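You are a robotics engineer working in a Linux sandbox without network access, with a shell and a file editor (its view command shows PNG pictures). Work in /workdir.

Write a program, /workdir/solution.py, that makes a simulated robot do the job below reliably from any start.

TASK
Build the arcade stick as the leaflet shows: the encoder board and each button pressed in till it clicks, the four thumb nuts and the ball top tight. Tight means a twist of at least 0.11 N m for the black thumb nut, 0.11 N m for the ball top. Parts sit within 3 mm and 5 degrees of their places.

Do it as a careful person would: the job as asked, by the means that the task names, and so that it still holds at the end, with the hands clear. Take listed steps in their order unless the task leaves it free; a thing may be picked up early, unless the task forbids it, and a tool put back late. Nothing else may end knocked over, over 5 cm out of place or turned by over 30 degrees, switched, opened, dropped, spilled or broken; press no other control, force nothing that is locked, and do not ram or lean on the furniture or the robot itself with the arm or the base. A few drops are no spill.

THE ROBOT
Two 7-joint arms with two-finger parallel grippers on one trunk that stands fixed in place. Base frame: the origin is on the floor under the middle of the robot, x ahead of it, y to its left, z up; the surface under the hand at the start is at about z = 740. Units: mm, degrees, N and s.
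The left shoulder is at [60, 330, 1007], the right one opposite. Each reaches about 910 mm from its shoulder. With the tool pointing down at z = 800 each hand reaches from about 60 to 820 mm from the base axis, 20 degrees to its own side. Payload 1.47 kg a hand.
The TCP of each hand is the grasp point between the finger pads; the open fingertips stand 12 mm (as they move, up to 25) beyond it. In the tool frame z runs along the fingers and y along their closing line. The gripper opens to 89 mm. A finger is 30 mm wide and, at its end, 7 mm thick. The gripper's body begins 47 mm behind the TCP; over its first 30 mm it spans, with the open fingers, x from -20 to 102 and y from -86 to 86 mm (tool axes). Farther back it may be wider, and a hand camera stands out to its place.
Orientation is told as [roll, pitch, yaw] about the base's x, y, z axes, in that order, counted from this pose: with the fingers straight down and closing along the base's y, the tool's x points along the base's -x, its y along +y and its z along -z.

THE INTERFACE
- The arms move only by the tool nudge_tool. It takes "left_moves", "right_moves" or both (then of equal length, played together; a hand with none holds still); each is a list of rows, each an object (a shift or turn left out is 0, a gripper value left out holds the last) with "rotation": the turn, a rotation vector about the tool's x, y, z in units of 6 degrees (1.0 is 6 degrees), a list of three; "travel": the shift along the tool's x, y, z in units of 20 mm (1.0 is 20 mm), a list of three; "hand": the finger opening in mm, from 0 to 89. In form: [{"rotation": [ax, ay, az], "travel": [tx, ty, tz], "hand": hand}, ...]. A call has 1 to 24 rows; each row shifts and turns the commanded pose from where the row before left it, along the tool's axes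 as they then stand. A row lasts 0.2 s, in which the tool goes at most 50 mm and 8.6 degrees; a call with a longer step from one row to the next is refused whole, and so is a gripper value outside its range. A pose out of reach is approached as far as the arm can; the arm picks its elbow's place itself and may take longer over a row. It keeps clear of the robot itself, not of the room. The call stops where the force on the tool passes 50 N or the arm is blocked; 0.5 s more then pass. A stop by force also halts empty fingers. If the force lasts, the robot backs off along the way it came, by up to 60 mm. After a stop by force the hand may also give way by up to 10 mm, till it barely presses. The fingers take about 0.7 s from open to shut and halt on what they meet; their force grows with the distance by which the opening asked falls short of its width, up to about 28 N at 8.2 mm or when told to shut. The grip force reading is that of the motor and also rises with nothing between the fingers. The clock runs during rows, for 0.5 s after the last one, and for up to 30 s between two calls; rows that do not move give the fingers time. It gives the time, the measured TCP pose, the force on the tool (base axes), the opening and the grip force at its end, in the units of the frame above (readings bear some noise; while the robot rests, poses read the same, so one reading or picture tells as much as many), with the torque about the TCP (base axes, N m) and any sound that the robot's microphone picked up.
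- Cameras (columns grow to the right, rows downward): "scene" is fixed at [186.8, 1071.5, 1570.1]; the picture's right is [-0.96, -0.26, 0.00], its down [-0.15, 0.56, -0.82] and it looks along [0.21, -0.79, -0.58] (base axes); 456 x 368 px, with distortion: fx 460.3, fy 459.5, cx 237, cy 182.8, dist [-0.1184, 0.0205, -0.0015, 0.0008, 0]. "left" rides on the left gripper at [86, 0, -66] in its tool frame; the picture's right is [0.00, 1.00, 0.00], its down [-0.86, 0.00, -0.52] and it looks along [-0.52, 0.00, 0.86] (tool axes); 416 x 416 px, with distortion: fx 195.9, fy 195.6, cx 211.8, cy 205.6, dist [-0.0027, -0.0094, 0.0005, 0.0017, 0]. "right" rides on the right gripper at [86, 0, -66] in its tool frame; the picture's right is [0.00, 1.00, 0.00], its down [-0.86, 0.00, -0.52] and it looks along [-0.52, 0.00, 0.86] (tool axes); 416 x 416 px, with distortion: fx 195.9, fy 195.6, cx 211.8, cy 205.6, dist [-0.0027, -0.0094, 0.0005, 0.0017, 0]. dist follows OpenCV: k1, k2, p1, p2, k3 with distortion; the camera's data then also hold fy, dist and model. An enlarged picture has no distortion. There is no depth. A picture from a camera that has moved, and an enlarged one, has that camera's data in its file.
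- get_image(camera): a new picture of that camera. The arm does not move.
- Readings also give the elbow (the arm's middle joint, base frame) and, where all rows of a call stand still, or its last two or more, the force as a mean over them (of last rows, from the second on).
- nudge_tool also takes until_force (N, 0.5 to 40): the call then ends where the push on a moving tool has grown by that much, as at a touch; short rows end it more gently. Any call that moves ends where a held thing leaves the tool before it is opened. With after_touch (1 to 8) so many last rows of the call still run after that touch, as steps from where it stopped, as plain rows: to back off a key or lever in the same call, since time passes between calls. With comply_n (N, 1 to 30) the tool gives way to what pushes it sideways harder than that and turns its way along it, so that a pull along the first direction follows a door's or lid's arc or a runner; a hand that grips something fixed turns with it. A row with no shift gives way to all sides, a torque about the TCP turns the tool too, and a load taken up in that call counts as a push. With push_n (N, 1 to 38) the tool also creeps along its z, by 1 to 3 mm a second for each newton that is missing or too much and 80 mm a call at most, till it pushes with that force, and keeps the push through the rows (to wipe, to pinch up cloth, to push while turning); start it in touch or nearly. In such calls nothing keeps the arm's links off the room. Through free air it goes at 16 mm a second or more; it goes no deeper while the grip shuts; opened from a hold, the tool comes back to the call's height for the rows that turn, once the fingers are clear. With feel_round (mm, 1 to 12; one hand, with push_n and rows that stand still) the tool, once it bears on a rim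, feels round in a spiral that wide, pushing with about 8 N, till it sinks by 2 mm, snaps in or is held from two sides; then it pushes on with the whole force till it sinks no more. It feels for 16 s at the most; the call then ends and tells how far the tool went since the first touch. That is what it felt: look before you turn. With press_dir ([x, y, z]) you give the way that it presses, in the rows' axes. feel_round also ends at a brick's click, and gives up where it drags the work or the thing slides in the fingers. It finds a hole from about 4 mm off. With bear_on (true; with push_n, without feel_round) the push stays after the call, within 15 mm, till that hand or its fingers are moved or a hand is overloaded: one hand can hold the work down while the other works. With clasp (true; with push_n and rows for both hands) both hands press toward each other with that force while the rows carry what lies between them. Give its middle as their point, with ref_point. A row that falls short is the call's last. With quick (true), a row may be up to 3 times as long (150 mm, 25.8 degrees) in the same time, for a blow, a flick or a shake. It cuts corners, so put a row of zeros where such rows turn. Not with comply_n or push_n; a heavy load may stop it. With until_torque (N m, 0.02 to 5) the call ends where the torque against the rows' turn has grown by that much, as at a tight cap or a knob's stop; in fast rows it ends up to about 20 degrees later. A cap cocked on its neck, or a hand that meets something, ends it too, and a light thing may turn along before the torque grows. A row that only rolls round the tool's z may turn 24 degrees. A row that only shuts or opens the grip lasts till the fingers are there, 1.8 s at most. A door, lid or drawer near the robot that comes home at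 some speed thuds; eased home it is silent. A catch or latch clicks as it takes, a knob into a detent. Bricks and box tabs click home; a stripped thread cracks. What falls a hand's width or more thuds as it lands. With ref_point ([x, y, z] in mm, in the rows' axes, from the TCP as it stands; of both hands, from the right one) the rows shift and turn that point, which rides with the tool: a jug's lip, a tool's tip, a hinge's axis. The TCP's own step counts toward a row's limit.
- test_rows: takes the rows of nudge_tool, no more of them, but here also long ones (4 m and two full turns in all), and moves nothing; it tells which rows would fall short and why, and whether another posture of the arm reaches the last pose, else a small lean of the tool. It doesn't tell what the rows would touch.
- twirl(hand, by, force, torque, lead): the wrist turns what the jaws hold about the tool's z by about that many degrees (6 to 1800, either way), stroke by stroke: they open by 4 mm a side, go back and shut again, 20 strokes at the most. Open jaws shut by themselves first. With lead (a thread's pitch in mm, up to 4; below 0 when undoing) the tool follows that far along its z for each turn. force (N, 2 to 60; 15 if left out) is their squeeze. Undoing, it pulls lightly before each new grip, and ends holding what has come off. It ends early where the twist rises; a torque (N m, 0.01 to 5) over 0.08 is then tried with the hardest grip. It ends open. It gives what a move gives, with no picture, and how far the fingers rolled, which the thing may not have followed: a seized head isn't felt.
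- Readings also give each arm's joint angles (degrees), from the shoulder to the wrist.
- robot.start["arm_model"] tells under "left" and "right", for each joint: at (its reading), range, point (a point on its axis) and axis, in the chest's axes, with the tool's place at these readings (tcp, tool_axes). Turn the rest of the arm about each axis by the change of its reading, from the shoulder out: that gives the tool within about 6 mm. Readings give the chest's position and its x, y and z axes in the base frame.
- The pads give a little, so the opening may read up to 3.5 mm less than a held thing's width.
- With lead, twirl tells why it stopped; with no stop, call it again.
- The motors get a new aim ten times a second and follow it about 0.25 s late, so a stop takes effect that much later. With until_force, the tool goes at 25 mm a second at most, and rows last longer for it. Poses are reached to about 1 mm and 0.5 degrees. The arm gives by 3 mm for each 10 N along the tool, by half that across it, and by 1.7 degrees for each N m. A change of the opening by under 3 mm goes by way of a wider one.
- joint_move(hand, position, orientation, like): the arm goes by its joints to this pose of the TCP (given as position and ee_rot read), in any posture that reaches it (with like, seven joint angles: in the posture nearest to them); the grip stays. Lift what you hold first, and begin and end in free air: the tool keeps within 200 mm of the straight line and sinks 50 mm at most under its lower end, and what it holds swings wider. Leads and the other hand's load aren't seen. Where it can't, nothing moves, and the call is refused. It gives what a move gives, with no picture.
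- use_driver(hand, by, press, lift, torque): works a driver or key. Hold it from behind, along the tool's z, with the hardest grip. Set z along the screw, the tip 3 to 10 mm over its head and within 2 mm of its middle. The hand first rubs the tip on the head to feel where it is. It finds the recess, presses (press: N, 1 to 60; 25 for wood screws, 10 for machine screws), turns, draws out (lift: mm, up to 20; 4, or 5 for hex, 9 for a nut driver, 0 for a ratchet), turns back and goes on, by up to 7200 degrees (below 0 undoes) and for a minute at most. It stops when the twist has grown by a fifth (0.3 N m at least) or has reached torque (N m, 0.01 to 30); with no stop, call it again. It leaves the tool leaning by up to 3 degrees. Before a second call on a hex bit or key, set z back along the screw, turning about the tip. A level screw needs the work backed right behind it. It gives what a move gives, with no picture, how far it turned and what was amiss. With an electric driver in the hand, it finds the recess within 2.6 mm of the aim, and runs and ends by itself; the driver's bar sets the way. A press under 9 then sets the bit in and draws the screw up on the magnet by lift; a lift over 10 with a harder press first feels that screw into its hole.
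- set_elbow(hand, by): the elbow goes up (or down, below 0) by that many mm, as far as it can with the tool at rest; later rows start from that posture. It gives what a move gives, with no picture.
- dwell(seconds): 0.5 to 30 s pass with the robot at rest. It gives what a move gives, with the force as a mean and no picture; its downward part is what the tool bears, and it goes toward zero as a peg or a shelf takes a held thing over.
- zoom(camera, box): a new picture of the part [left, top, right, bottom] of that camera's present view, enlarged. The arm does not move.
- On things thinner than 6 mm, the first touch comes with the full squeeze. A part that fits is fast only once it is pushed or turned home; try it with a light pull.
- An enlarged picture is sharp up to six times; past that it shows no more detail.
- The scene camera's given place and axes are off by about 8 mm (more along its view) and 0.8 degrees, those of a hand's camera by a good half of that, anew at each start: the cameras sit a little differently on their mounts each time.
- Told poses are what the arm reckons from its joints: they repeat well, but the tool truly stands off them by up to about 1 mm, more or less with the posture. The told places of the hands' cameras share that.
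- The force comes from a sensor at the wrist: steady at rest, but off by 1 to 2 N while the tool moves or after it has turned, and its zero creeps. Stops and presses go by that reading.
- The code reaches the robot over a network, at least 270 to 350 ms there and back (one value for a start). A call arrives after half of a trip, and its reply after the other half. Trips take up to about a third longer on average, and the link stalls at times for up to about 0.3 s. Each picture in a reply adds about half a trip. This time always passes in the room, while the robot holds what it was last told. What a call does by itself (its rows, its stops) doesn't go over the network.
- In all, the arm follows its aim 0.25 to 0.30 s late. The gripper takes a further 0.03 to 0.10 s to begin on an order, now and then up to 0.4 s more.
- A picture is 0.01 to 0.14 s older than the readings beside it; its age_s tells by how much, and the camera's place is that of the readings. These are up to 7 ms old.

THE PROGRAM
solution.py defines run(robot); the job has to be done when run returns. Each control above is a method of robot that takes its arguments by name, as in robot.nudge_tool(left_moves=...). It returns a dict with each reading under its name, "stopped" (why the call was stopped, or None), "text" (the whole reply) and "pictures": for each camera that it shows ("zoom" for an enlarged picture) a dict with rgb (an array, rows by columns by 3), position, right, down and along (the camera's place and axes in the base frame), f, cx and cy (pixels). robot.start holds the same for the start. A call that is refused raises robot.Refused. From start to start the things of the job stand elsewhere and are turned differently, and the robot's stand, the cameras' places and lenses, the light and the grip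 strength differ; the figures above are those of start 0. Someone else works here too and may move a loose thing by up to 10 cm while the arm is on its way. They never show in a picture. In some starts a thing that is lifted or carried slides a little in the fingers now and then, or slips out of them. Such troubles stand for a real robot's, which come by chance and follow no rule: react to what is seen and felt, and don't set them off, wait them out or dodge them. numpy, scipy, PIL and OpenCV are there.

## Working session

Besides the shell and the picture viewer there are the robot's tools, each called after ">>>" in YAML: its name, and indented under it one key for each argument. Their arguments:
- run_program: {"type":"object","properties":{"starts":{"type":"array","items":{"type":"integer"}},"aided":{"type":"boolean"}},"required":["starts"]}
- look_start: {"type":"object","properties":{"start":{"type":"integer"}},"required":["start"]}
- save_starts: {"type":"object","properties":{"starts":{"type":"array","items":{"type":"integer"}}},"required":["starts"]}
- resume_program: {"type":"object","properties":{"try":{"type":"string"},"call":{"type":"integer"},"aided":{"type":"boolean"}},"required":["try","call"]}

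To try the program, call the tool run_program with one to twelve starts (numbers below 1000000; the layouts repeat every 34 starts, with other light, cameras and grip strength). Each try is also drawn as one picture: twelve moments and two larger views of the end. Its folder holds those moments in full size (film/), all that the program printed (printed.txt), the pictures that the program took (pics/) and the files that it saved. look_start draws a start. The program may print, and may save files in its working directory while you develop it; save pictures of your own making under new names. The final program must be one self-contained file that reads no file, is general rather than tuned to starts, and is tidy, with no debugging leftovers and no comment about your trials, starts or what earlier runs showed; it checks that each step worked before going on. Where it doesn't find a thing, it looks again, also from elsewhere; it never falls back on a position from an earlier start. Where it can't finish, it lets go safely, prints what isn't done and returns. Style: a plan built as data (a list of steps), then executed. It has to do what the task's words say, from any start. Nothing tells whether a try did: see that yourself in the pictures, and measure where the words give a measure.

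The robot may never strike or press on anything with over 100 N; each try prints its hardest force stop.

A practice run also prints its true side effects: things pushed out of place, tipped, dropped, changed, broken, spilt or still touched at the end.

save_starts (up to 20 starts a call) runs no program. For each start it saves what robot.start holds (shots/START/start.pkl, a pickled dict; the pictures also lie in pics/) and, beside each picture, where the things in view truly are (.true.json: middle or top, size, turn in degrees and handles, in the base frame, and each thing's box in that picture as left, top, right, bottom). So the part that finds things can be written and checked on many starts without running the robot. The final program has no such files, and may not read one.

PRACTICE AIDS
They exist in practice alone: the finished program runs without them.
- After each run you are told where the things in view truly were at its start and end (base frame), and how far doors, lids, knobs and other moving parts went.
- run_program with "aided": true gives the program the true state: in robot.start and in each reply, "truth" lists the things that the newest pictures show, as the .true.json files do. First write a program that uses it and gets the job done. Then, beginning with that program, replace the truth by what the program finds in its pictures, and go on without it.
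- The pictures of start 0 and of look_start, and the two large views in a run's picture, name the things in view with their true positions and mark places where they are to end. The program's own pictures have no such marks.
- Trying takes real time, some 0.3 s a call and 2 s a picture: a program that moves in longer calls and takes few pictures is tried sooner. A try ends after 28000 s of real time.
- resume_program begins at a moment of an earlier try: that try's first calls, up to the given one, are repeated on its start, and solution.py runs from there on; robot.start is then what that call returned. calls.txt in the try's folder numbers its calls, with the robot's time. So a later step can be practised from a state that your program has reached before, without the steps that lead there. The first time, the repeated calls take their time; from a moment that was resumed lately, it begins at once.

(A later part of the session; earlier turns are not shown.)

```bash
cd /workdir; cat src/40_arm.py src/45_room.py src/50_grasp.py
```

```text
# ---------------------------------------------------------------- arms

JOINT_LOW = vec(-170, -63, -170, 28, -160, -85, -171)
JOINT_HIGH = vec(170, 110, 170, 177.5, 160, 170, 171)


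class Trouble(Exception):
    """Something did not go as it should; the step may be tried again."""


class Missing(Trouble):
    """A part is not where it should be; the step must begin anew."""


def fingertip(opening):
    """How far the fingertips stand beyond the TCP: they swing on their links."""
    return np.sqrt(54.7 ** 2 - (opening / 2 - 9.5) ** 2) - 29.5


def rows_of(path):
    changes = [a.inv @ b for a, b in zip(path, path[1:])]
    return [{"travel": (change.p / 20).tolist(), "rotation": (turn_of(change.R) / 6).tolist()} for change in changes]


class Chain:
    """An arm's kinematics, with the elbow kept in an upright plane."""

    def __init__(self, model, chest):
        self.at, self.points, self.axes = vec(*model["at"]), chest(model["point"]), unit(model["axis"] @ chest.R.T)
        self.tool = chest @ Pose(vec(*model["tcp"]), vec(*model["tool_axes"]).T)
        self.shoulder = self.points[0]

    def forward(self, joints):
        link, points, axes = Pose(np.zeros(3)), [], []
        for point, axis, change in zip(self.points, self.axes, joints - self.at):
            points.append(link(point))
            axes.append(link.R @ axis)
            link = link @ Pose(np.zeros(3)).turned(turn(axis * change), point)
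        return link @ self.tool, np.array(points), np.array(axes)

    def within_reach(self, pose):
        wrist = pose(Z * -247) - self.shoulder
        return norm(wrist) < 718 and norm(wrist[:2]) > 200

    def solve(self, pose):
        """Joint angles that reach the pose with room to spare, or None."""
        if not self.within_reach(pose):
            return None
        bearing, sense, free = heading(pose(Z * -247) - self.shoulder), np.sign(self.axes[0, 2]), [0, 1, 3, 4, 5, 6]
        joints = vec(sense * bearing, 10, 0, 120, 0, 50, sense * (180 - (pose.yaw - bearing) % 360))
        for _ in range(25):
            tool, points, axes = self.forward(joints)
            miss = np.r_[(pose.p - tool.p) / 300, cv2.Rodrigues(pose.R @ tool.R.T)[0].ravel()]
            if np.abs(miss).max() < 1e-3:
                joints[6] = wrap(joints[6])
                return joints if ((joints > JOINT_LOW) & (joints < JOINT_HIGH)).all() else None
            jacobian = np.vstack([np.cross(axes, tool.p - points).T / 300, axes.T])[:, free]
            step = np.degrees(np.linalg.solve(jacobian.T @ jacobian + 1e-3 * np.eye(6), jacobian.T @ miss))
            joints[free] += step * min(1, 25 / np.abs(step).max())
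        return None


class Arm:
    """One arm with its gripper and camera."""

    def __init__(self, robot, name):
        start = robot.start
        self.robot, self.name = robot, name
        self.chain = Chain(start["arm_model"][name], Pose(vec(*start["chest position"]), vec(*start["chest axes"]).T))
        self.side = np.sign(self.chain.shoulder[1])
        self.mount = np.zeros(7)
        self.camera_bias = np.zeros(6)
        self.held, self.clicked, self.parked = None, False, False
        self.note(start)
        self.aim = self.pose

    def note(self, reply):
        def reading(key):
            return np.array(reply[f"{self.name}_{key}"], float)
        attitude = Rotation.from_euler("xyz", reading("ee_rot"), degrees=True).as_matrix()
        self.pose = Pose(reading("position"), attitude @ TOOL_DOWN)
        self.force = reading("wrist_force")
        self.opening, self.joints = float(reading("gripper_width")), reading("joint angles")
        self.stopped, self.text = reply["stopped"], reply["text"]
        self.clicked |= bool(re.search("heard:.*(snap|click)", self.text))

    def call(self, control, aim=None, **arguments):
        try:
            reply = getattr(self.robot, control)(**arguments)
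        except self.robot.Refused as refusal:
            raise Trouble(f"{control} was refused: {refusal}") from None
        self.note(reply)
        self.keep_aim(aim or self.pose)
        if self.held and self.opening < 4:
            lost, self.held = self.held, None
            raise Missing(f"the {lost.kind.name} has slipped out of the fingers")
        return reply

    def keep_aim(self, aim):
        """Follows the commanded pose, from which the next rows count."""
        self.parked = False
        self.aim = Pose(self.pose.p if self.stopped or norm(aim.p - self.pose.p) > 12 else aim.p,
                        self.pose.R if aim.turn_to(self.pose) > 1.5 else aim.R)

    def play(self, rows, aim=None, **options):
        self.call("nudge_tool", aim, **{f"{self.name}_moves": rows}, **options)

    def move(self, *poses, step=45.0, opening=None, **options):
        """Goes through the poses on straight lines; tells whether nothing stopped it."""
        path = [self.aim]
        for pose in poses:
            path += between(path[-1], pose, step, 8.0)
        grip = {} if opening is None else {"hand": float(opening)}
        for first in range(0, len(path) - 1, 24):
            part = path[first:first + 25]
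            self.play([row | grip for row in rows_of(part)], part[-1], **options)
            if self.stopped:
                return False
        return True

    def swing_to(self, pose):
        """Goes by the joints, through free air."""
        joints = self.chain.solve(pose)
        if joints is None:
            raise Trouble("a pose is out of reach")
        orientation = Rotation.from_matrix(pose.R @ TOOL_DOWN).as_euler("xyz", degrees=True)
        self.call("joint_move", pose, hand=self.name, position=pose.p.tolist(),
                  orientation=orientation.tolist(), like=joints.tolist())

    def go(self, *poses, **options):
        """A move that nothing should stop."""
        if len(poses) == 1 and norm(poses[0].p - self.aim.p) < 0.2 and poses[0].turn_to(self.aim) < 0.2:
            return
        if not self.move(*poses, **options):
            raise Trouble(f"the {self.name} arm was stopped: {self.stopped}")

    def home_in(self, *poses, **options):
        """Goes to each pose in turn, making good what it was off before."""
        for pose in poses:
            self.aim = Pose(self.pose.p, self.aim.R)
            self.go(pose, **options)

    def feel(self, pose, step=1.0, force=2.0):
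        """Goes toward the pose till it is held up twice at one place; tells how far it fell short."""
        way, short = unit(pose.p - self.aim.p), np.inf
        for _ in range(8):
            arrived = self.move(pose, step=step, until_force=force)
            before, short = short, (pose.p - self.pose.p) @ way
            if arrived or short < 0.7 or before - short < 0.7:
                break
        return short

    def grip(self, opening):
        self.play([{"hand": float(np.clip(opening, 0, 89))}], self.aim)

    def take(self, thing, width):
        """Shuts the fingers on the thing."""
        self.grip(0)
        if abs(self.opening - width) > 3:
            raise Missing(f"the fingers did not close on the {thing.kind.name}")
        hold = self.pose.inv @ thing.pose
        self.held = replace(thing, pose=hold + -Y * hold.p[1])

    def release(self, by=6.0):
        self.held = None
        self.grip(self.opening + by)

    def way(self, start, end, step):
        """Poses along the straight line, rolling the way round that the wrist allows; None if there are none."""
        tilt = turn_of(swing(start.axis, end.axis))
        least = turn_of((turn(tilt) @ start.R).T @ end.R)[2]
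        for roll in (least, least - np.copysign(360, least)):
            count = int(max(norm(end.p - start.p) / step, np.hypot(norm(tilt), roll) / 7.9)) + 1
            way = [Pose(start.p + (end.p - start.p) * share, turn(tilt * share) @ start.R @ turn(Z * roll * share))
                   for share in np.arange(1, count + 1) / count]
            if self.effort(way[0], *way[2:-1:3], way[-1]) < 100:
                return way
        return None

    def effort(self, *poses):
        """How far the joints must go to the first of the poses; infinite if they cannot go through them all."""
        way = []
        for pose in poses:
            joints = self.chain.solve(pose)
            if joints is None or (way and np.abs(joints - way[-1]).max() > 100):
                return np.inf
            way.append(joints)
        return np.abs(way[0] - self.joints).max()

    def look(self, point=None, width=0.0):
        """A picture that many mm wide round the point, or of all that the fingers leave free."""
        lens = self.robot.start["pictures"][self.name]
        side = lens["rgb"].shape[1]
        middle, half = vec(side / 2, 0), side * (width or 0.28)
        if point is not None:
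            local = (self.pose @ CAMERA.varied(self.mount[:6])).inv(point)
            half = np.clip(width / 2 * lens["f"] / local[2], side / 13, side / 2)
            middle = local[:2] / local[2] * lens["f"] + [lens["cx"], lens["cy"]]
        half = int(half)
        u, v = (int(value) for value in np.clip(middle, half, side - half))
        picture = self.robot.zoom(camera=self.name, box=[u - half, v - half, u + half, v + half])["pictures"]["zoom"]
        axes = Rotation.from_matrix(np.column_stack([picture["right"], picture["down"], picture["along"]]))
        tool = Pose(vec(*picture["position"]), axes.as_matrix()) @ CAMERA.inv
        return View(picture, tool.varied(-self.camera_bias), self.mount)


# ---------------------------------------------------------------- keeping clear

@cache
def hand_points(opening):
    """Points on the outside of the hand in the tool frame, and the margin that each one needs."""
    half, tip = opening / 2, fingertip(opening)

    def mirrored(xs, ys, zs):
        return [(x, s * y, z) for x in xs for y in ys for z in zs for s in (-1, 1)]
    fingers = (mirrored((-15.7, -10, -5, 0, 5, 10, 15.7), (half, half + 6.5), (tip,))
               + mirrored((-15.7, 15.7), (half, half + 6.5), (tip - 12, tip - 25, tip - 38))
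               + mirrored((-8, 0, 8), (half + 12.5,), (tip - 7, tip - 22, tip - 38)))
    body = (mirrored((-15, 15), (half + 18,), (tip - 42,)) + mirrored((-7, 7), (half + 32, half + 47), (tip - 55,))
            + mirrored((-30, -15, 0, 15, 30), (8, 24, 46), (-47,)) + mirrored((-64, -48), (6, 18), (-78,))
            + mirrored((70, 86, 102), (6, 17), (-56,)) + mirrored((112,), (17,), (-85,))
            + mirrored((-64, 45), (35,), (-130, -250)))
    return np.array(fingers + body, float), np.repeat([0.0, 6.0], [len(fingers), len(body)])


def clearance(blocks, pose, opening):
    """The least gap between the hand and the blocks, up to 30 mm."""
    points, margins = hand_points(round(opening))
    points = pose(points)
    lowest = points[:, 2].min()
    return min([30.0] + [(block.distance(points) - margins).min() for block in blocks
                         if block.pose.p[2] > lowest - 36 and block.aside(pose.p) < 200])


class Room:
    """The table as far as it is known: the work mat's fixtures round the case, and the parts."""

    def __init__(self, case, arms):
        self.case = self.mat = case
        self.columns = [Block(Pose(arm.chain.shoulder + Z * 70), radius=70) for arm in arms]
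        self.loose, self.fitted = [], {}

    def box(self, xs, ys, top):
        return Block(self.mat @ Pose(vec(np.mean(xs), np.mean(ys), top)), (np.ptp(xs) / 2, np.ptp(ys) / 2))

    @property
    def closed(self):
        return any(thing.kind is PANEL for thing in self.fitted.values())

    @property
    def likely(self):
        return [thing for thing in self.loose if thing.score > (0.45 if thing.kind in SMALL_PARTS else 0.55)]

    @property
    def grounds(self):
        """What a part can lie on: the case, the mat and the table."""
        return [Block(self.case + Z * (DECK if self.closed else FLOOR), CASE_HALF),
                self.box(*MAT_EXTENT, MAT), self.box(*TABLE_EXTENT, TABLE)]

    def levels(self, point):
        """The heights at which something may rest near the point."""
        return [block.pose.p[2] for block in self.grounds + [self.box(*stand) for stand in STANDS] if block.aside(point) < 10]

    def foot_of(self, view, point):
        """Where a small thing would stand that is seen in the direction of the point."""
        for ground in self.grounds:
            place = view.on_level(view.project(point), ground.pose.p[2] + 8)
            if ground.aside(place) < 0:
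                return place - Z * 8
        return None

    def obstacles(self, target=None):
        """All that stands on the mat or round it, but the target; what stands round it begins beyond the target."""
        own = self.mat.inv(target.hull) if target else np.zeros((1, 3))
        low, high = own.min(0), own.max(0)
        leaflet = max(MAT_EXTENT[0][1], high[0] + 12)
        blocks = [self.box((leaflet + 20 * k, 700), LEAFLET_SPAN, MAT + 25 * k + 15) for k in range(10)]
        blocks += [self.box(TABLE_EXTENT[0], (-900, min(TRAY_EDGE, low[1] - 12)), TABLE + 40),
                   self.box(TABLE_EXTENT[0], (max(BASKET_EDGE, high[1] + 12), 900), TABLE + 60),
                   Block(self.case + Z * DECK, CASE_HALF), *self.columns]
        blocks += [Block(self.case @ Pose(vec(*stud, 12)), radius=3) for stud in STUDS]
        blocks += [self.box(*stand) for stand in STANDS]
        things = self.likely + list(self.fitted.values())
        return blocks + [block for thing in things if thing is not target for block in thing.blocks]

    def blocks(self, target=None):
        return self.grounds + self.obstacles(target)

    def above(self, pose, held=None):
        """The tool's pose, raised till the hand and its load are higher than all parts."""
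        points = hand_points(20)[0] if held is None else np.vstack([hand_points(20)[0], held.hull])
        ceiling = max([self.case.p[2] + 42] + [thing.hull[:, 2].max() for thing in self.fitted.values()]) + 10
        return pose + Z * max(0, ceiling - pose(points)[:, 2].min())

    def move_case(self, case):
        for thing in self.fitted.values():
            thing.pose = case @ self.case.inv @ thing.pose
        self.case = case

    def is_fitted(self, thing):
        return any(norm((thing.pose.p - other.pose.p)[:2]) < (other.kind.size[0] / 2 if other.kind.profile else 10)
                   for other in self.fitted.values() if other.kind is thing.kind or other.kind in (NUT, LARGE, SMALL))

    def note(self, thing):
        """Enters a guess at a loose part, unless a better one of its class is in its place."""
        kinds = SMALL_PARTS if thing.kind in SMALL_PARTS else [thing.kind]
        rivals = [other for other in self.loose if other.kind in kinds and other.overlaps(thing)]
        if all(thing.score > other.score for other in rivals) and not self.is_fitted(thing):
            self.loose = [other for other in self.loose if other not in rivals] + [thing]

    def settle(self, thing):
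        """Enters a part that is known for sure, in the stead of all guesses that it rules out."""
        def ruled_out(other):
            if other.kind is thing.kind and thing.kind not in SMALL_PARTS:
                return True
            if other.score >= SURE:
                return norm(other.pose.p - thing.pose.p) < 10
            return other.overlaps(thing) and (other.kind in SMALL_PARTS or other.score < 0.55)
        thing.score = SURE
        self.loose = [other for other in self.loose if not ruled_out(other)] + [thing]

    def forget(self, thing):
        self.loose = [other for other in self.loose if other is not thing]

    def scan(self, view):
        """Enters all that looks like a part in a view from above."""
        feet = [self.foot_of(view, place) for place in blobs(view, self.mat.p[2] + MAT + 8)]
        things = [single_thing(view, kind, self.mat.p[2] + level) for kind, levels in SINGLE_LEVELS.items()
                  if all(thing.kind is not kind for thing in self.fitted.values()) for level in levels]
        covers = [Block(self.case, CASE_HALF)] * (not self.closed) + [
            thing.blocks[0] for thing in things + self.loose if thing.kind is PANEL and thing.score > 0.5]
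        feet = [foot for foot in feet if foot is not None and all(cover.aside(foot) > 0 for cover in covers)]
        things += [small_thing(view, foot) for foot in feet]
        if not self.fitted:
            chips = [foot for foot in feet if np.sum(norm(feet - foot) < 42) > 2
                     and colour_at(view, foot + Z * 8, 7) in ("black", "blue")]
            things += [recognise([view], [BOARD], foot, reach=14) for foot in chips]
        for thing in sorted(things, key=doubt):
            if thing.score > 0.33 and self.grounds[-1].aside(thing.pose.p) < 0:
                self.note(thing)


# ---------------------------------------------------------------- grasps

PAD = 15.7          # half the width of a finger
HAND_GAP = 1.2      # what each of two hands leaves free beside a part's waist


@dataclass(eq=False)
class Grasp:
    pose: Pose
    width: float
    cost: float
    opening: float = 0.0
    gap: float = 0.0


def holds(thing):
    """The ways to hold the thing: cost, tool axes, the point between the fingertips, and which end is held."""
    kind, pose = thing.kind, thing.pose
    if abs(pose.axis[2]) < 0.6:
        # One end of a lying part is left sticking out at the back of the hand, for the other hand to take.
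        for end, depth, shift in itertools.product((-1, 1), (6, 4.5, 3), (0, 6) if kind is SLEEVE else (0,)):
            along = pose.axis * end
            closing = unit(np.cross(along, Z))
            axes = np.column_stack([along, closing, np.cross(along, closing)])
            yield 1.5 * (end + 1) + 6 - depth + shift / 3, axes, pose(Z * kind.waist) + axes @ [PAD + HAND_GAP + shift, 0, depth], end
        return
    for yaw, aside in itertools.product(range(90, 450, kind.symmetry or 15), (0, 6, -6, 11, -11)):
        cost = 0 if aside == 0 else 3 + abs(aside) / 5
        if pose.axis[2] < 0:
            axes = pose.R @ turn(Z * yaw)
            yield cost, axes, pose(Z * (kind.waist - HAND_GAP)) + axes[:, 0] * aside, -1
            continue
        for (rise, z), lean in itertools.product(enumerate(np.linspace(*kind.grip_z, 3)), (0, 10, -10, 20, -20)):
            axes = pose.R @ down(yaw, lean)
            yield cost + 1.2 * rise + abs(lean) / 4, axes, pose(Z * z) + axes[:, 0] * aside, 1


def best_grasp(arm, thing, blocks, failed):
    """The grasp that is plainest and keeps clearest of the blocks, unlike those that failed; None if out of reach."""
    grasps, best = [], None
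    for cost, axes, tips, end in holds(thing):
        width = thing.kind.width(end)
        grasps += [Grasp(Pose(tips - axes[:, 2] * fingertip(width), axes), width, cost + extra, width + play)
                   for play, extra in ((11, 0), (7, 1), (4, 2.5))]
    for grasp in sorted(grasps, key=lambda g: g.cost):
        if best and grasp.cost >= best.cost:
            break
        if not arm.chain.within_reach(grasp.pose):
            continue
        grasp.gap = clearance(blocks, grasp.pose, grasp.opening)
        grasp.cost += max(0, 3.5 - grasp.gap) ** 2 / 2
        grasp.cost += 5 * sum(norm(pose.p - grasp.pose.p) < 15 and abs(pose.R[:, 1] @ grasp.pose.R[:, 1]) > 0.85
                              for pose in failed)
        if best is None or grasp.cost < best.cost:
            grasp.cost += arm.effort(grasp.pose + Z * 110, grasp.pose) / 200
            if grasp.cost < (best.cost if best else np.inf):
                best = grasp
    return best


def hook(side, roll, along, yaw):
    """The tool's pose in the panel's frame, and its opening, with a long edge caught between its slanted fingers."""
    opening = (3.7 + 7 * np.cos(np.radians(roll))) / np.sin(np.radians(roll))
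    axes = turn(Y * side * roll) @ down(yaw)
    lower_pad = vec(0, np.sign(axes[0, 1]) * side * opening / 2, fingertip(opening) - 7)
    return Pose(vec(side * CASE_HALF[0], along, -1.5) - axes @ lower_pad, axes), opening


class Clasp:
    """Both hands on the panel's long edges, each gap mm outside its edge."""
    OPEN, SHUT = 5.0, -3.0
    BALANCE = 4.5       # where the panel's weight acts, along its y

    def __init__(self, arms, panel, route, blocks):
        """Chooses how to hook on so that the hands keep clear and can follow the route."""
        self.arms, self.panel, self.gap, options = arms, panel, self.OPEN, []
        for shift in (0, 8, -8):
            hooks = [self.best_hook(arm, self.BALANCE + shift, route, blocks) for arm in arms]
            options.append((sum(grasp.cost for grasp in hooks) + abs(shift) / 4, hooks))
        self.hooks = dict(zip(arms, min(options, key=lambda option: option[0])[1]))

    def best_hook(self, arm, along, route, blocks):
        side, grasps = np.sign(self.panel.R[1, 0] + 0.5 * self.panel.R[0, 0]) * arm.side, []
        for roll, yaw in itertools.product((22, 26, 18, 30), (90, 270)):
            pose, opening = hook(side, roll, along, yaw)
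            if arm.effort(*(place @ pose for place in route)) < np.inf:
                gap = clearance(blocks, self.panel @ (pose + X * side * self.OPEN), opening)
                grasps.append(Grasp(pose, 0, abs(roll - 22) / 4 + max(0, 3.5 - gap) ** 2, opening, gap))
        if not grasps:
            raise Trouble("the panel's way is out of reach")
        return min(grasps, key=lambda grasp: grasp.cost)

    def tool(self, arm, panel=None, gap=None):
        pose = self.hooks[arm].pose
        return (panel or self.panel) @ (pose + X * np.sign(pose.p[0]) * (self.gap if gap is None else gap))

    def move(self, panel, gap, step, **options):
        """Takes both hands along with the panel's pose; tells whether nothing stopped them."""
        path = between(self.panel, panel, step, 2.5, int(abs(gap - self.gap)))
        gaps = np.linspace(self.gap, gap, len(path) + 1)[1:]
        for first in range(0, len(path), 24):
            part = list(zip(path, gaps))[first:first + 24]
            ways = {arm: [self.tool(arm, *state) for state in part] for arm in self.arms}
            rows = {f"{arm.name}_moves": rows_of([arm.aim] + way) for arm, way in ways.items()}
            reply = self.arms[0].call("nudge_tool", **rows, **options)
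            for arm, way in ways.items():
                arm.note(reply)
                arm.keep_aim(way[-1])
            self.panel, self.gap = part[-1]
            if reply["stopped"]:
                self.panel += Z * np.mean([arm.pose.p[2] - way[-1].p[2] for arm, way in ways.items()])
                return False
        return True

    def go(self, panel, gap, step):
        if not self.move(panel, gap, step):
            raise Trouble(f"the hands were stopped with the panel: {self.arms[0].stopped}")

    def sight(self, panel):
        """The panel as both cameras see it near that pose."""
        views = [arm.look(panel(Y * 50 * np.sign(self.hooks[arm].pose.R[1, 0])), 220) for arm in self.arms]
        return refine(views, Thing(PANEL, panel), FREE, (6, 3, 1.6, 0.9))
```

```bash
cd /workdir; cat src/60_finder.py src/65_handler.py
```

```text
# ---------------------------------------------------------------- looking about

RIM_HEIGHT = 740 - TABLE
SURVEY = [(x, y, 350) for x, y in ((115, -335), (-120, -335), (-120, -55), (-120, 235), (115, 235), (115, -55))]
SEARCH = [(x, y, 290) for y in (-400, -200, 0, 200, 370) for x in (-170, 0, 190)]


class Finder:
    """Moves the hands' cameras about and keeps the model of the room up to date."""

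    def __init__(self, robot):
        self.arms = Arm(robot, "left"), Arm(robot, "right")
        self.room = None

    def other(self, arm):
        return self.arms[arm is self.arms[0]]

    def by_reach(self, *places):
        """The arms in the order in which they suit the first place, and the others if they can."""
        def strain(arm):
            strains = [abs(norm((place - arm.chain.shoulder)[:2]) - 460) for place in places]
            return max(strains[0], min(max(strains), 240) + strains[0] / 1000)
        return sorted(self.arms, key=strain)

    def use(self, arm):
        """Gives that arm the table to itself."""
        self.park(self.other(arm))
        return arm

    def park(self, arm):
        if not arm.parked:
            pose = Pose(arm.chain.shoulder + [250 - 50 * arm.side, 205 * arm.side + 65, 100], down(180))
            if self.room:
                self.travel(arm, pose)
            if not self.room or abs(arm.joints[2]) > 15:
                arm.swing_to(pose)
            arm.parked = True

    def rise(self, arm):
        arm.go(self.room.above(arm.aim, arm.held), step=20)

    def travel(self, arm, pose, target=None, opening=None):
        """Goes over everything on the table to the pose, or to the first place above it that is as high."""
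        blocks, step = self.room.blocks(target), 30 if arm.held else 44
        start, end = (self.room.above(place, arm.held) for place in (arm.aim, pose))
        for height in (0, 50, 110):
            lowest = min(start.p[2], end.p[2]) + height
            first, last = (place + Z * max(0, lowest - place.p[2]) for place in (start, end))
            way = arm.way(first, last, step)
            if way and all(clearance(blocks, place, 60) > 0 for place in way[1:-1:2]):
                break
        arm.go(first, step=20)
        if way:
            arm.go(*way, opening=opening)
        if norm(arm.pose.p - last.p) > 5 or arm.pose.turn_to(last) > 2:
            arm.go(arm.aim + Z * 50 * bool(way), opening=opening)
            arm.swing_to(last + Z * 50 * bool(way))
        arm.go(end, step=20, opening=opening)
        if opening is not None and abs(arm.opening - opening) > 1:
            arm.grip(opening)

    def view_from(self, arm, point, height, slant=0, leans=(13, 0, 26, -12), yaws=range(0, 360, 30), target=None):
        """Brings the camera that high over the point and slant aside; tells whether the arm can."""
        blocks, options = self.room.obstacles(target), []
        for (rank, lean), yaw in itertools.product(enumerate(leans), yaws):
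            axes, eye = down(yaw, lean), point + turn(Z * yaw) @ [-slant, 0, height]
            pose = Pose(eye - axes @ CAMERA.p, axes)
            pose = self.room.above(pose)
            sight = np.linspace(point + Z * 2, eye, 40)[:20]
            hidden = slant > 0 and any(block.distance(sight).min() < 4 for block in blocks if block.aside(point) < 90)
            options.append((150 * rank + 500 * hidden + pose.turn_to(arm.pose), pose))
        fits = (pose for _, pose in sorted(options, key=lambda option: option[0])
                if clearance(blocks, pose, 80) > 6 and arm.effort(pose) < np.inf)
        pose = next(fits, None)
        if pose:
            self.travel(arm, pose, target, opening=80)
        return bool(pose)

    def find_case(self):
        """Finds the case in a wide view, and at which end the lever's seat is."""
        for arm, (x, y) in itertools.product(self.arms, ((460, 90), (400, 300), (520, -100))):
            axes = down(180, 13)
            self.use(arm).swing_to(Pose(vec(x, arm.side * y, RIM_HEIGHT + 315) - axes @ CAMERA.p, axes))
            view = arm.look(None, 0.5)
            case, score = search_level(view, RIM, RIM_HEIGHT, range(-90, 90, 3), 3.0, view.rgb @ MAT_TINT)
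            if score > 0.6:
                view, shifts = arm.look(case.p, 300), grid_of((6, 1), (6, 1), 0, 0, 0, 0)
                ends = [Thing(LEVER_SEAT, case.varied(vec(0, 0, 0, 0, 0, yaw))) for yaw in (0, 180)]
                return max(ends, key=lambda end: best_change([view], end, shifts).score).pose
        raise Trouble("the case is not to be seen")

    def calibrate(self, arm):
        """Finds how the camera sits on the hand from views of the case's rim, and feels that rim's height."""
        case, views, biases = self.room.case, [], []
        bearing = heading(case.p - arm.chain.shoulder)
        arm.mount, arm.camera_bias = np.zeros(7), np.zeros(6)
        for yaw, lean, slant in ((180, 13, 0), (120, 30, -30), (45, 13, 0), (240, 0, 30), (315, 13, 0)):
            if any(self.view_from(self.use(arm), case.p, 260, slant, (lean, lean + 10, lean - 10), [bearing + turned])
                   for turned in (yaw, (yaw + 180) / 2)):
                views.append(arm.look(case.p, 340))
                biases.append(views[-1].tool.p - arm.pose.p)
        if len(views) < 3:
            raise Trouble("the case cannot be seen from enough sides")
        arm.mount, case, share = calibrate(views, case)
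        if share < 0.5:
            raise Trouble("the views of the case do not agree")
        bias = np.mean(biases, axis=0)
        rim = self.probe(arm, case([2 - CASE_HALF[0], 30 * arm.side, 0]) - bias, 8, 8)
        if abs(rim) > 5:
            raise Trouble("the case's rim is not where it was seen")
        arm.camera_bias[:3] = bias - Z * rim
        return case + -arm.camera_bias[:3]

    def probe(self, arm, point, above, below):
        """Feels with shut fingers how far over the point the first thing is, between these limits."""
        poses = sorted((Pose(point + Z * fingertip(0), down(yaw)) for yaw in arm.aim.yaw + np.arange(0, 360, 45)),
                       key=arm.pose.turn_to)
        pose = next((pose for pose in poses if arm.effort(pose) < np.inf), poses[0])
        self.travel(arm, pose + Z * (above + 5), opening=0)
        arm.home_in(pose + Z * (above + 2), step=10)
        return arm.feel(pose + Z * -below) - below

    def watch_case(self, arm):
        """Follows the case, which may have been shifted."""
        room = self.room
        if self.view_from(self.use(arm), room.case.p, 260):
            rise = Z * (DECK if room.closed else -1)
            seen = refine([arm.look(room.case.p, 340)], Thing(OUTLINE, room.case + rise), LEVEL, (4, 2, 1))
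            if seen.score < 0.55:
                view = arm.look(None, 0.5)
                pose, _ = search_level(view, OUTLINE.marks, seen.pose.p[2], room.case.yaw + np.arange(-45, 46, 3), 3.0)
                seen = refine([arm.look(pose.p, 340)], Thing(OUTLINE, pose), LEVEL, (6, 3, 2, 1))
            if seen.score > 0.55:
                room.move_case(seen.pose + -rise)

    def scan(self, x, y, height):
        point = self.room.mat([x, y, MAT])
        for arm, yaws in itertools.product(self.by_reach(point + Y * 60), (range(0, 360, 90), range(0, 360, 30))):
            if self.view_from(self.use(arm), point, height, leans=(13, 4, 22), yaws=yaws):
                return self.room.scan(arm.look())
        return None

    def inspect(self, arm, guess):
        """What two close views show in the place of the guess, or None."""
        kind, room = guess.kind, self.room
        kinds = [kind] if kind not in SMALL_PARTS else list(dict.fromkeys([kind] + lookalikes(guess.colour)))
        width, height = max(110, 1.2 * max(kind.size) + 40), 300 if kind is PANEL else 215
        if not self.view_from(self.use(arm), guess.foot, height, target=guess):
            return None
        top = arm.look(guess.pose.p, width)
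        if kind is PANEL:
            thing = single_thing(top, kind, guess.foot[2])
        else:
            thing = recognise([top], kinds, guess.foot, reach=16)
        if thing.score < 0.3 or not self.view_from(arm, thing.foot, height - 10, 135, (0, 12, -12), target=guess):
            return None
        views = [top, arm.look(thing.pose.p, width)]
        if kind is PANEL:
            thing = refine(views, thing, FREE, (8, 4, 2, 1))
        else:
            thing = recognise(views, kinds, thing.foot, room.levels(thing.foot), reach=8)
        return thing if thing.score > 0.35 and thing.colour in (thing.kind.colours or [thing.colour]) else None

    def confirm(self, guess, *places):
        """Replaces a guess at a loose part by what is really there, seen by the arm that suits the places."""
        thing = self.inspect(self.by_reach(guess.pose.p, *places)[0], guess)
        self.room.forget(guess)
        if thing is None or self.room.is_fitted(thing):
            return None
        self.room.settle(thing)
        return thing

    def find(self, kind, colour, *places):
        """Such a loose part, freshly seen. Where none is known, it looks over the table again."""
        def wanted(thing):
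            return thing.kind is kind and colour in ("", thing.colour)

        def promise(thing):
            alike = thing.score < SURE and thing.kind in SMALL_PARTS and thing.colour in ([colour] if colour else kind.colours)
            return thing.score if wanted(thing) else 0.85 * thing.score * alike

        last = self.room.mat.inv(max(self.room.loose, key=promise).pose.p if self.room.loose else self.room.case.p)
        nearby = sorted(SEARCH, key=lambda viewpoint: norm(viewpoint[:2] - last[:2]))
        for count, viewpoint in enumerate([None] + nearby + SURVEY):
            if viewpoint:
                self.scan(*viewpoint)
            least = 0.45 if count < len(nearby) else 0.2
            while guess := max((thing for thing in self.room.loose if promise(thing) > least), key=promise, default=None):
                thing = self.confirm(guess, *places)
                if thing and wanted(thing):
                    return thing
        raise Trouble(f"no {colour} {kind.name} is to be found".replace("  ", " "))


# ---------------------------------------------------------------- handling parts

MEETING = vec(460, 0, 1010)     # where one hand passes a part to the other


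def from_above(held):
    return held.pose.axis[2] < -0.7


class Handler(Finder):
    """Picks loose parts up, turns them the right way up, carries them and sets them down."""

    def __init__(self, robot):
        super().__init__(robot)
        self.failed_grasps = []

    def pick(self, thing, *places, may_clear=True):
        """Takes the thing with the arm that suits the places, and returns that arm."""
        choices = []
        for arm in self.by_reach(thing.pose.p, *places):
            grasp = best_grasp(arm, thing, self.room.blocks(thing), self.failed_grasps)
            if grasp:
                choices.append((grasp.cost + 4 * len(choices), arm, grasp))
            if grasp and grasp.cost < 5:
                break
        if not choices:
            raise Trouble(f"the {thing.kind.name} is out of reach")
        _, arm, grasp = min(choices, key=lambda choice: choice[0])
        if may_clear and self.clear_way(thing, grasp.pose, grasp.opening):
            return self.pick(thing, *places, may_clear=False)
        back = -grasp.pose.axis
        depth = min(thing.kind.size[2], 24) + 6
        self.travel(self.use(arm), grasp.pose + back * depth, thing, grasp.opening)
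        self.failed_grasps.append(grasp.pose)
        if arm.feel(grasp.pose + back * depth, step=5, force=4) > 3:
            raise Trouble(f"the way to the {thing.kind.name} is blocked")
        self.check_still_there(arm, thing)
        arm.home_in(grasp.pose + back * (depth - 2))
        if arm.feel(grasp.pose, step=2.5, force=3) > 1.8:
            raise Trouble(f"the fingers met something beside the {thing.kind.name}")
        arm.take(thing, grasp.width)
        self.failed_grasps.pop()
        self.room.forget(thing)
        arm.go(arm.aim + Z * 24, step=6)
        return arm

    def check_still_there(self, arm, thing):
        seen = refine([arm.look(thing.pose.p, 60 + max(thing.kind.size))], thing, LEVEL, (2.5, 1.6, 0.9))
        if seen.score < 0.25 or norm(seen.pose.p - thing.pose.p) > 3.5:
            self.failed_grasps.pop()
            raise Missing(f"the {thing.kind.name} is no longer where it was seen")

    def clear_way(self, target, pose, opening):
        """Moves a small part away that would be under the hand; tells whether there was one."""
        for guess in self.room.likely:
            if guess is not target and clearance(guess.blocks, pose, opening) < 1:
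                thing = self.confirm(guess)
                if thing and thing.kind in SMALL_PARTS and clearance(thing.blocks, pose, opening) < 1:
                    self.set_down(self.turn_upright(self.pick(thing, may_clear=False)), away_from=pose.p)
                return True
        return False

    def check_hold(self, arm):
        """Makes sure that the part still sits in the fingers as it was taken."""
        held = arm.held
        expected = replace(held, pose=arm.pose @ held.pose)
        seen = in_fingers(arm.look(expected.pose.p, 45 + 1.2 * max(held.kind.size)), expected)
        if seen.score > 0.4 and (norm(seen.pose.p - expected.pose.p) > 2.2 or seen.pose.turn_to(expected.pose) > 5):
            arm.held = replace(held, pose=arm.pose.inv @ seen.pose)
            raise Trouble(f"the {held.kind.name} has slid in the fingers")

    def turn_upright(self, arm):
        """Passes the part from hand to hand till one holds it from above, and returns that arm."""
        while not from_above(arm.held):
            arm = self.hand_over(arm)
        return arm

    def hand_over(self, giver):
        taker, held = self.other(giver), giver.held
        end_on = abs(held.pose.axis[2]) > 0.7
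        axes = turn(X * -90 * giver.side) @ down(180) if end_on else down(-90 * giver.side)
        self.travel(giver, Pose(MEETING - axes @ held.pose.p, axes))
        self.check_hold(giver)
        part = replace(held, pose=giver.pose @ held.pose)
        end = np.sign(part.pose.axis[1]) * taker.side
        out, width = part.pose.axis * end, held.kind.width(end)
        axes = swing(Y * taker.side, out) @ turn(X * -90 * taker.side) @ down(180 - 90 * taker.side)
        goal = Pose(part.pose(Z * held.kind.waist) + out * (HAND_GAP + fingertip(width)), axes)
        self.travel(taker, goal + out * 110, opening=max(width + 10, 38))
        taker.home_in(goal + out * 40, goal + out * 22, step=15)
        if taker.feel(goal, step=2, force=3) > 1.8:
            taker.go(goal + out * 110, step=15)
            raise Trouble("the hands could not meet")
        try:
            taker.take(part, width)
        except Missing:
            taker.grip(width + 10)
            taker.go(goal + out * 110, step=15)
            raise
        giver.release(12)
        giver.go(giver.aim + out * -100, step=15)
        return self.use(taker)

    def goal_for(self, arm, place, turns, wrist_free=False):
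        """The tool's pose that puts the held part in the place, turned by any of these; None if there is none."""
        blocks, options = self.room.columns, []
        for yaw in turns:
            goal = place.turned(turn(Z * yaw), place.p) @ arm.held.pose.inv
            effort = arm.effort(self.room.above(goal, arm.held), goal)
            if effort < np.inf and clearance(blocks, goal, arm.opening) > 5:
                options.append((abs(arm.chain.solve(goal)[6]) if wrist_free else goal.turn_to(arm.pose) + effort, goal))
        return min(options, key=lambda option: option[0])[1] if options else None

    def free_spot(self, near, away_from):
        """A place on the mat with room round it that both arms reach."""
        room = self.room
        spots = room.mat(grid_of((160, 16), (380, 16), 0) + [-25, 0, MAT])
        space = np.min([block.aside(spots) for block in room.obstacles()] + [10 - room.grounds[1].aside(spots)], axis=0)
        for arm in self.arms:
            space -= np.maximum(0, np.abs(norm((spots - arm.chain.shoulder)[:, :2]) - 460) - 200)
        if away_from is not None:
            space = np.minimum(space, norm(spots - away_from) - 70)
        return spots[np.argmax(np.minimum(space, 60) - norm(spots - near) / 50)]

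    def set_down(self, arm, away_from=None):
        """Sets the held part on a free place of the mat, upright if it is held from above."""
        held = arm.held
        axes = TOOL_DOWN @ held.pose.R
        if from_above(held):
            axes = swing(axes[:, 2], Z) @ axes
        place = Pose(self.free_spot(arm.pose.p, away_from) - Z * (held.kind.hull @ axes[2]).min(), axes)
        goal = self.goal_for(arm, place, range(0, 360, 30))
        if goal is None:
            raise Trouble(f"there is no place to set the {held.kind.name} down")
        self.travel(self.use(arm), goal + Z * 30)
        arm.feel(goal + Z * 14, step=5, force=3)
        arm.feel(goal + Z * -8, step=1.5)
        self.room.settle(replace(held, pose=arm.pose @ held.pose))
        arm.release(10)
        self.rise(arm)

    def fetch(self, step):
        """Takes up a part for the step so that it can be fitted: returns the arm and its pose at the seat."""
        seat = self.room.case @ step.seat
        for _ in range(4):
            arm = self.pick(self.find(step.kind, step.colour, seat.p), seat.p)
            hold = arm.held.pose
            straight = angle(hold.axis, -Z) < 3 and abs(hold.inv.p[:2]).max() < (2 if step.fit.lead else 13)
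            goal = straight and self.goal_for(arm, seat, range(0, 360, step.kind.symmetry or 15), step.fit.lead > 0)
            if goal:
                return arm, goal
            self.set_down(self.turn_upright(arm))
        raise Trouble(f"the {step.kind.name} could not be taken the right way")

    def recover(self):
        """Frees both hands and lifts them clear; what they hold is set down on the mat."""
        for arm in sorted(self.arms, key=lambda arm: bool(arm.held)):
            if arm.held:
                self.set_down(arm)
            elif not arm.parked:
                arm.release(5 if arm.opening > 3 else 0)
                self.rise(arm)
```

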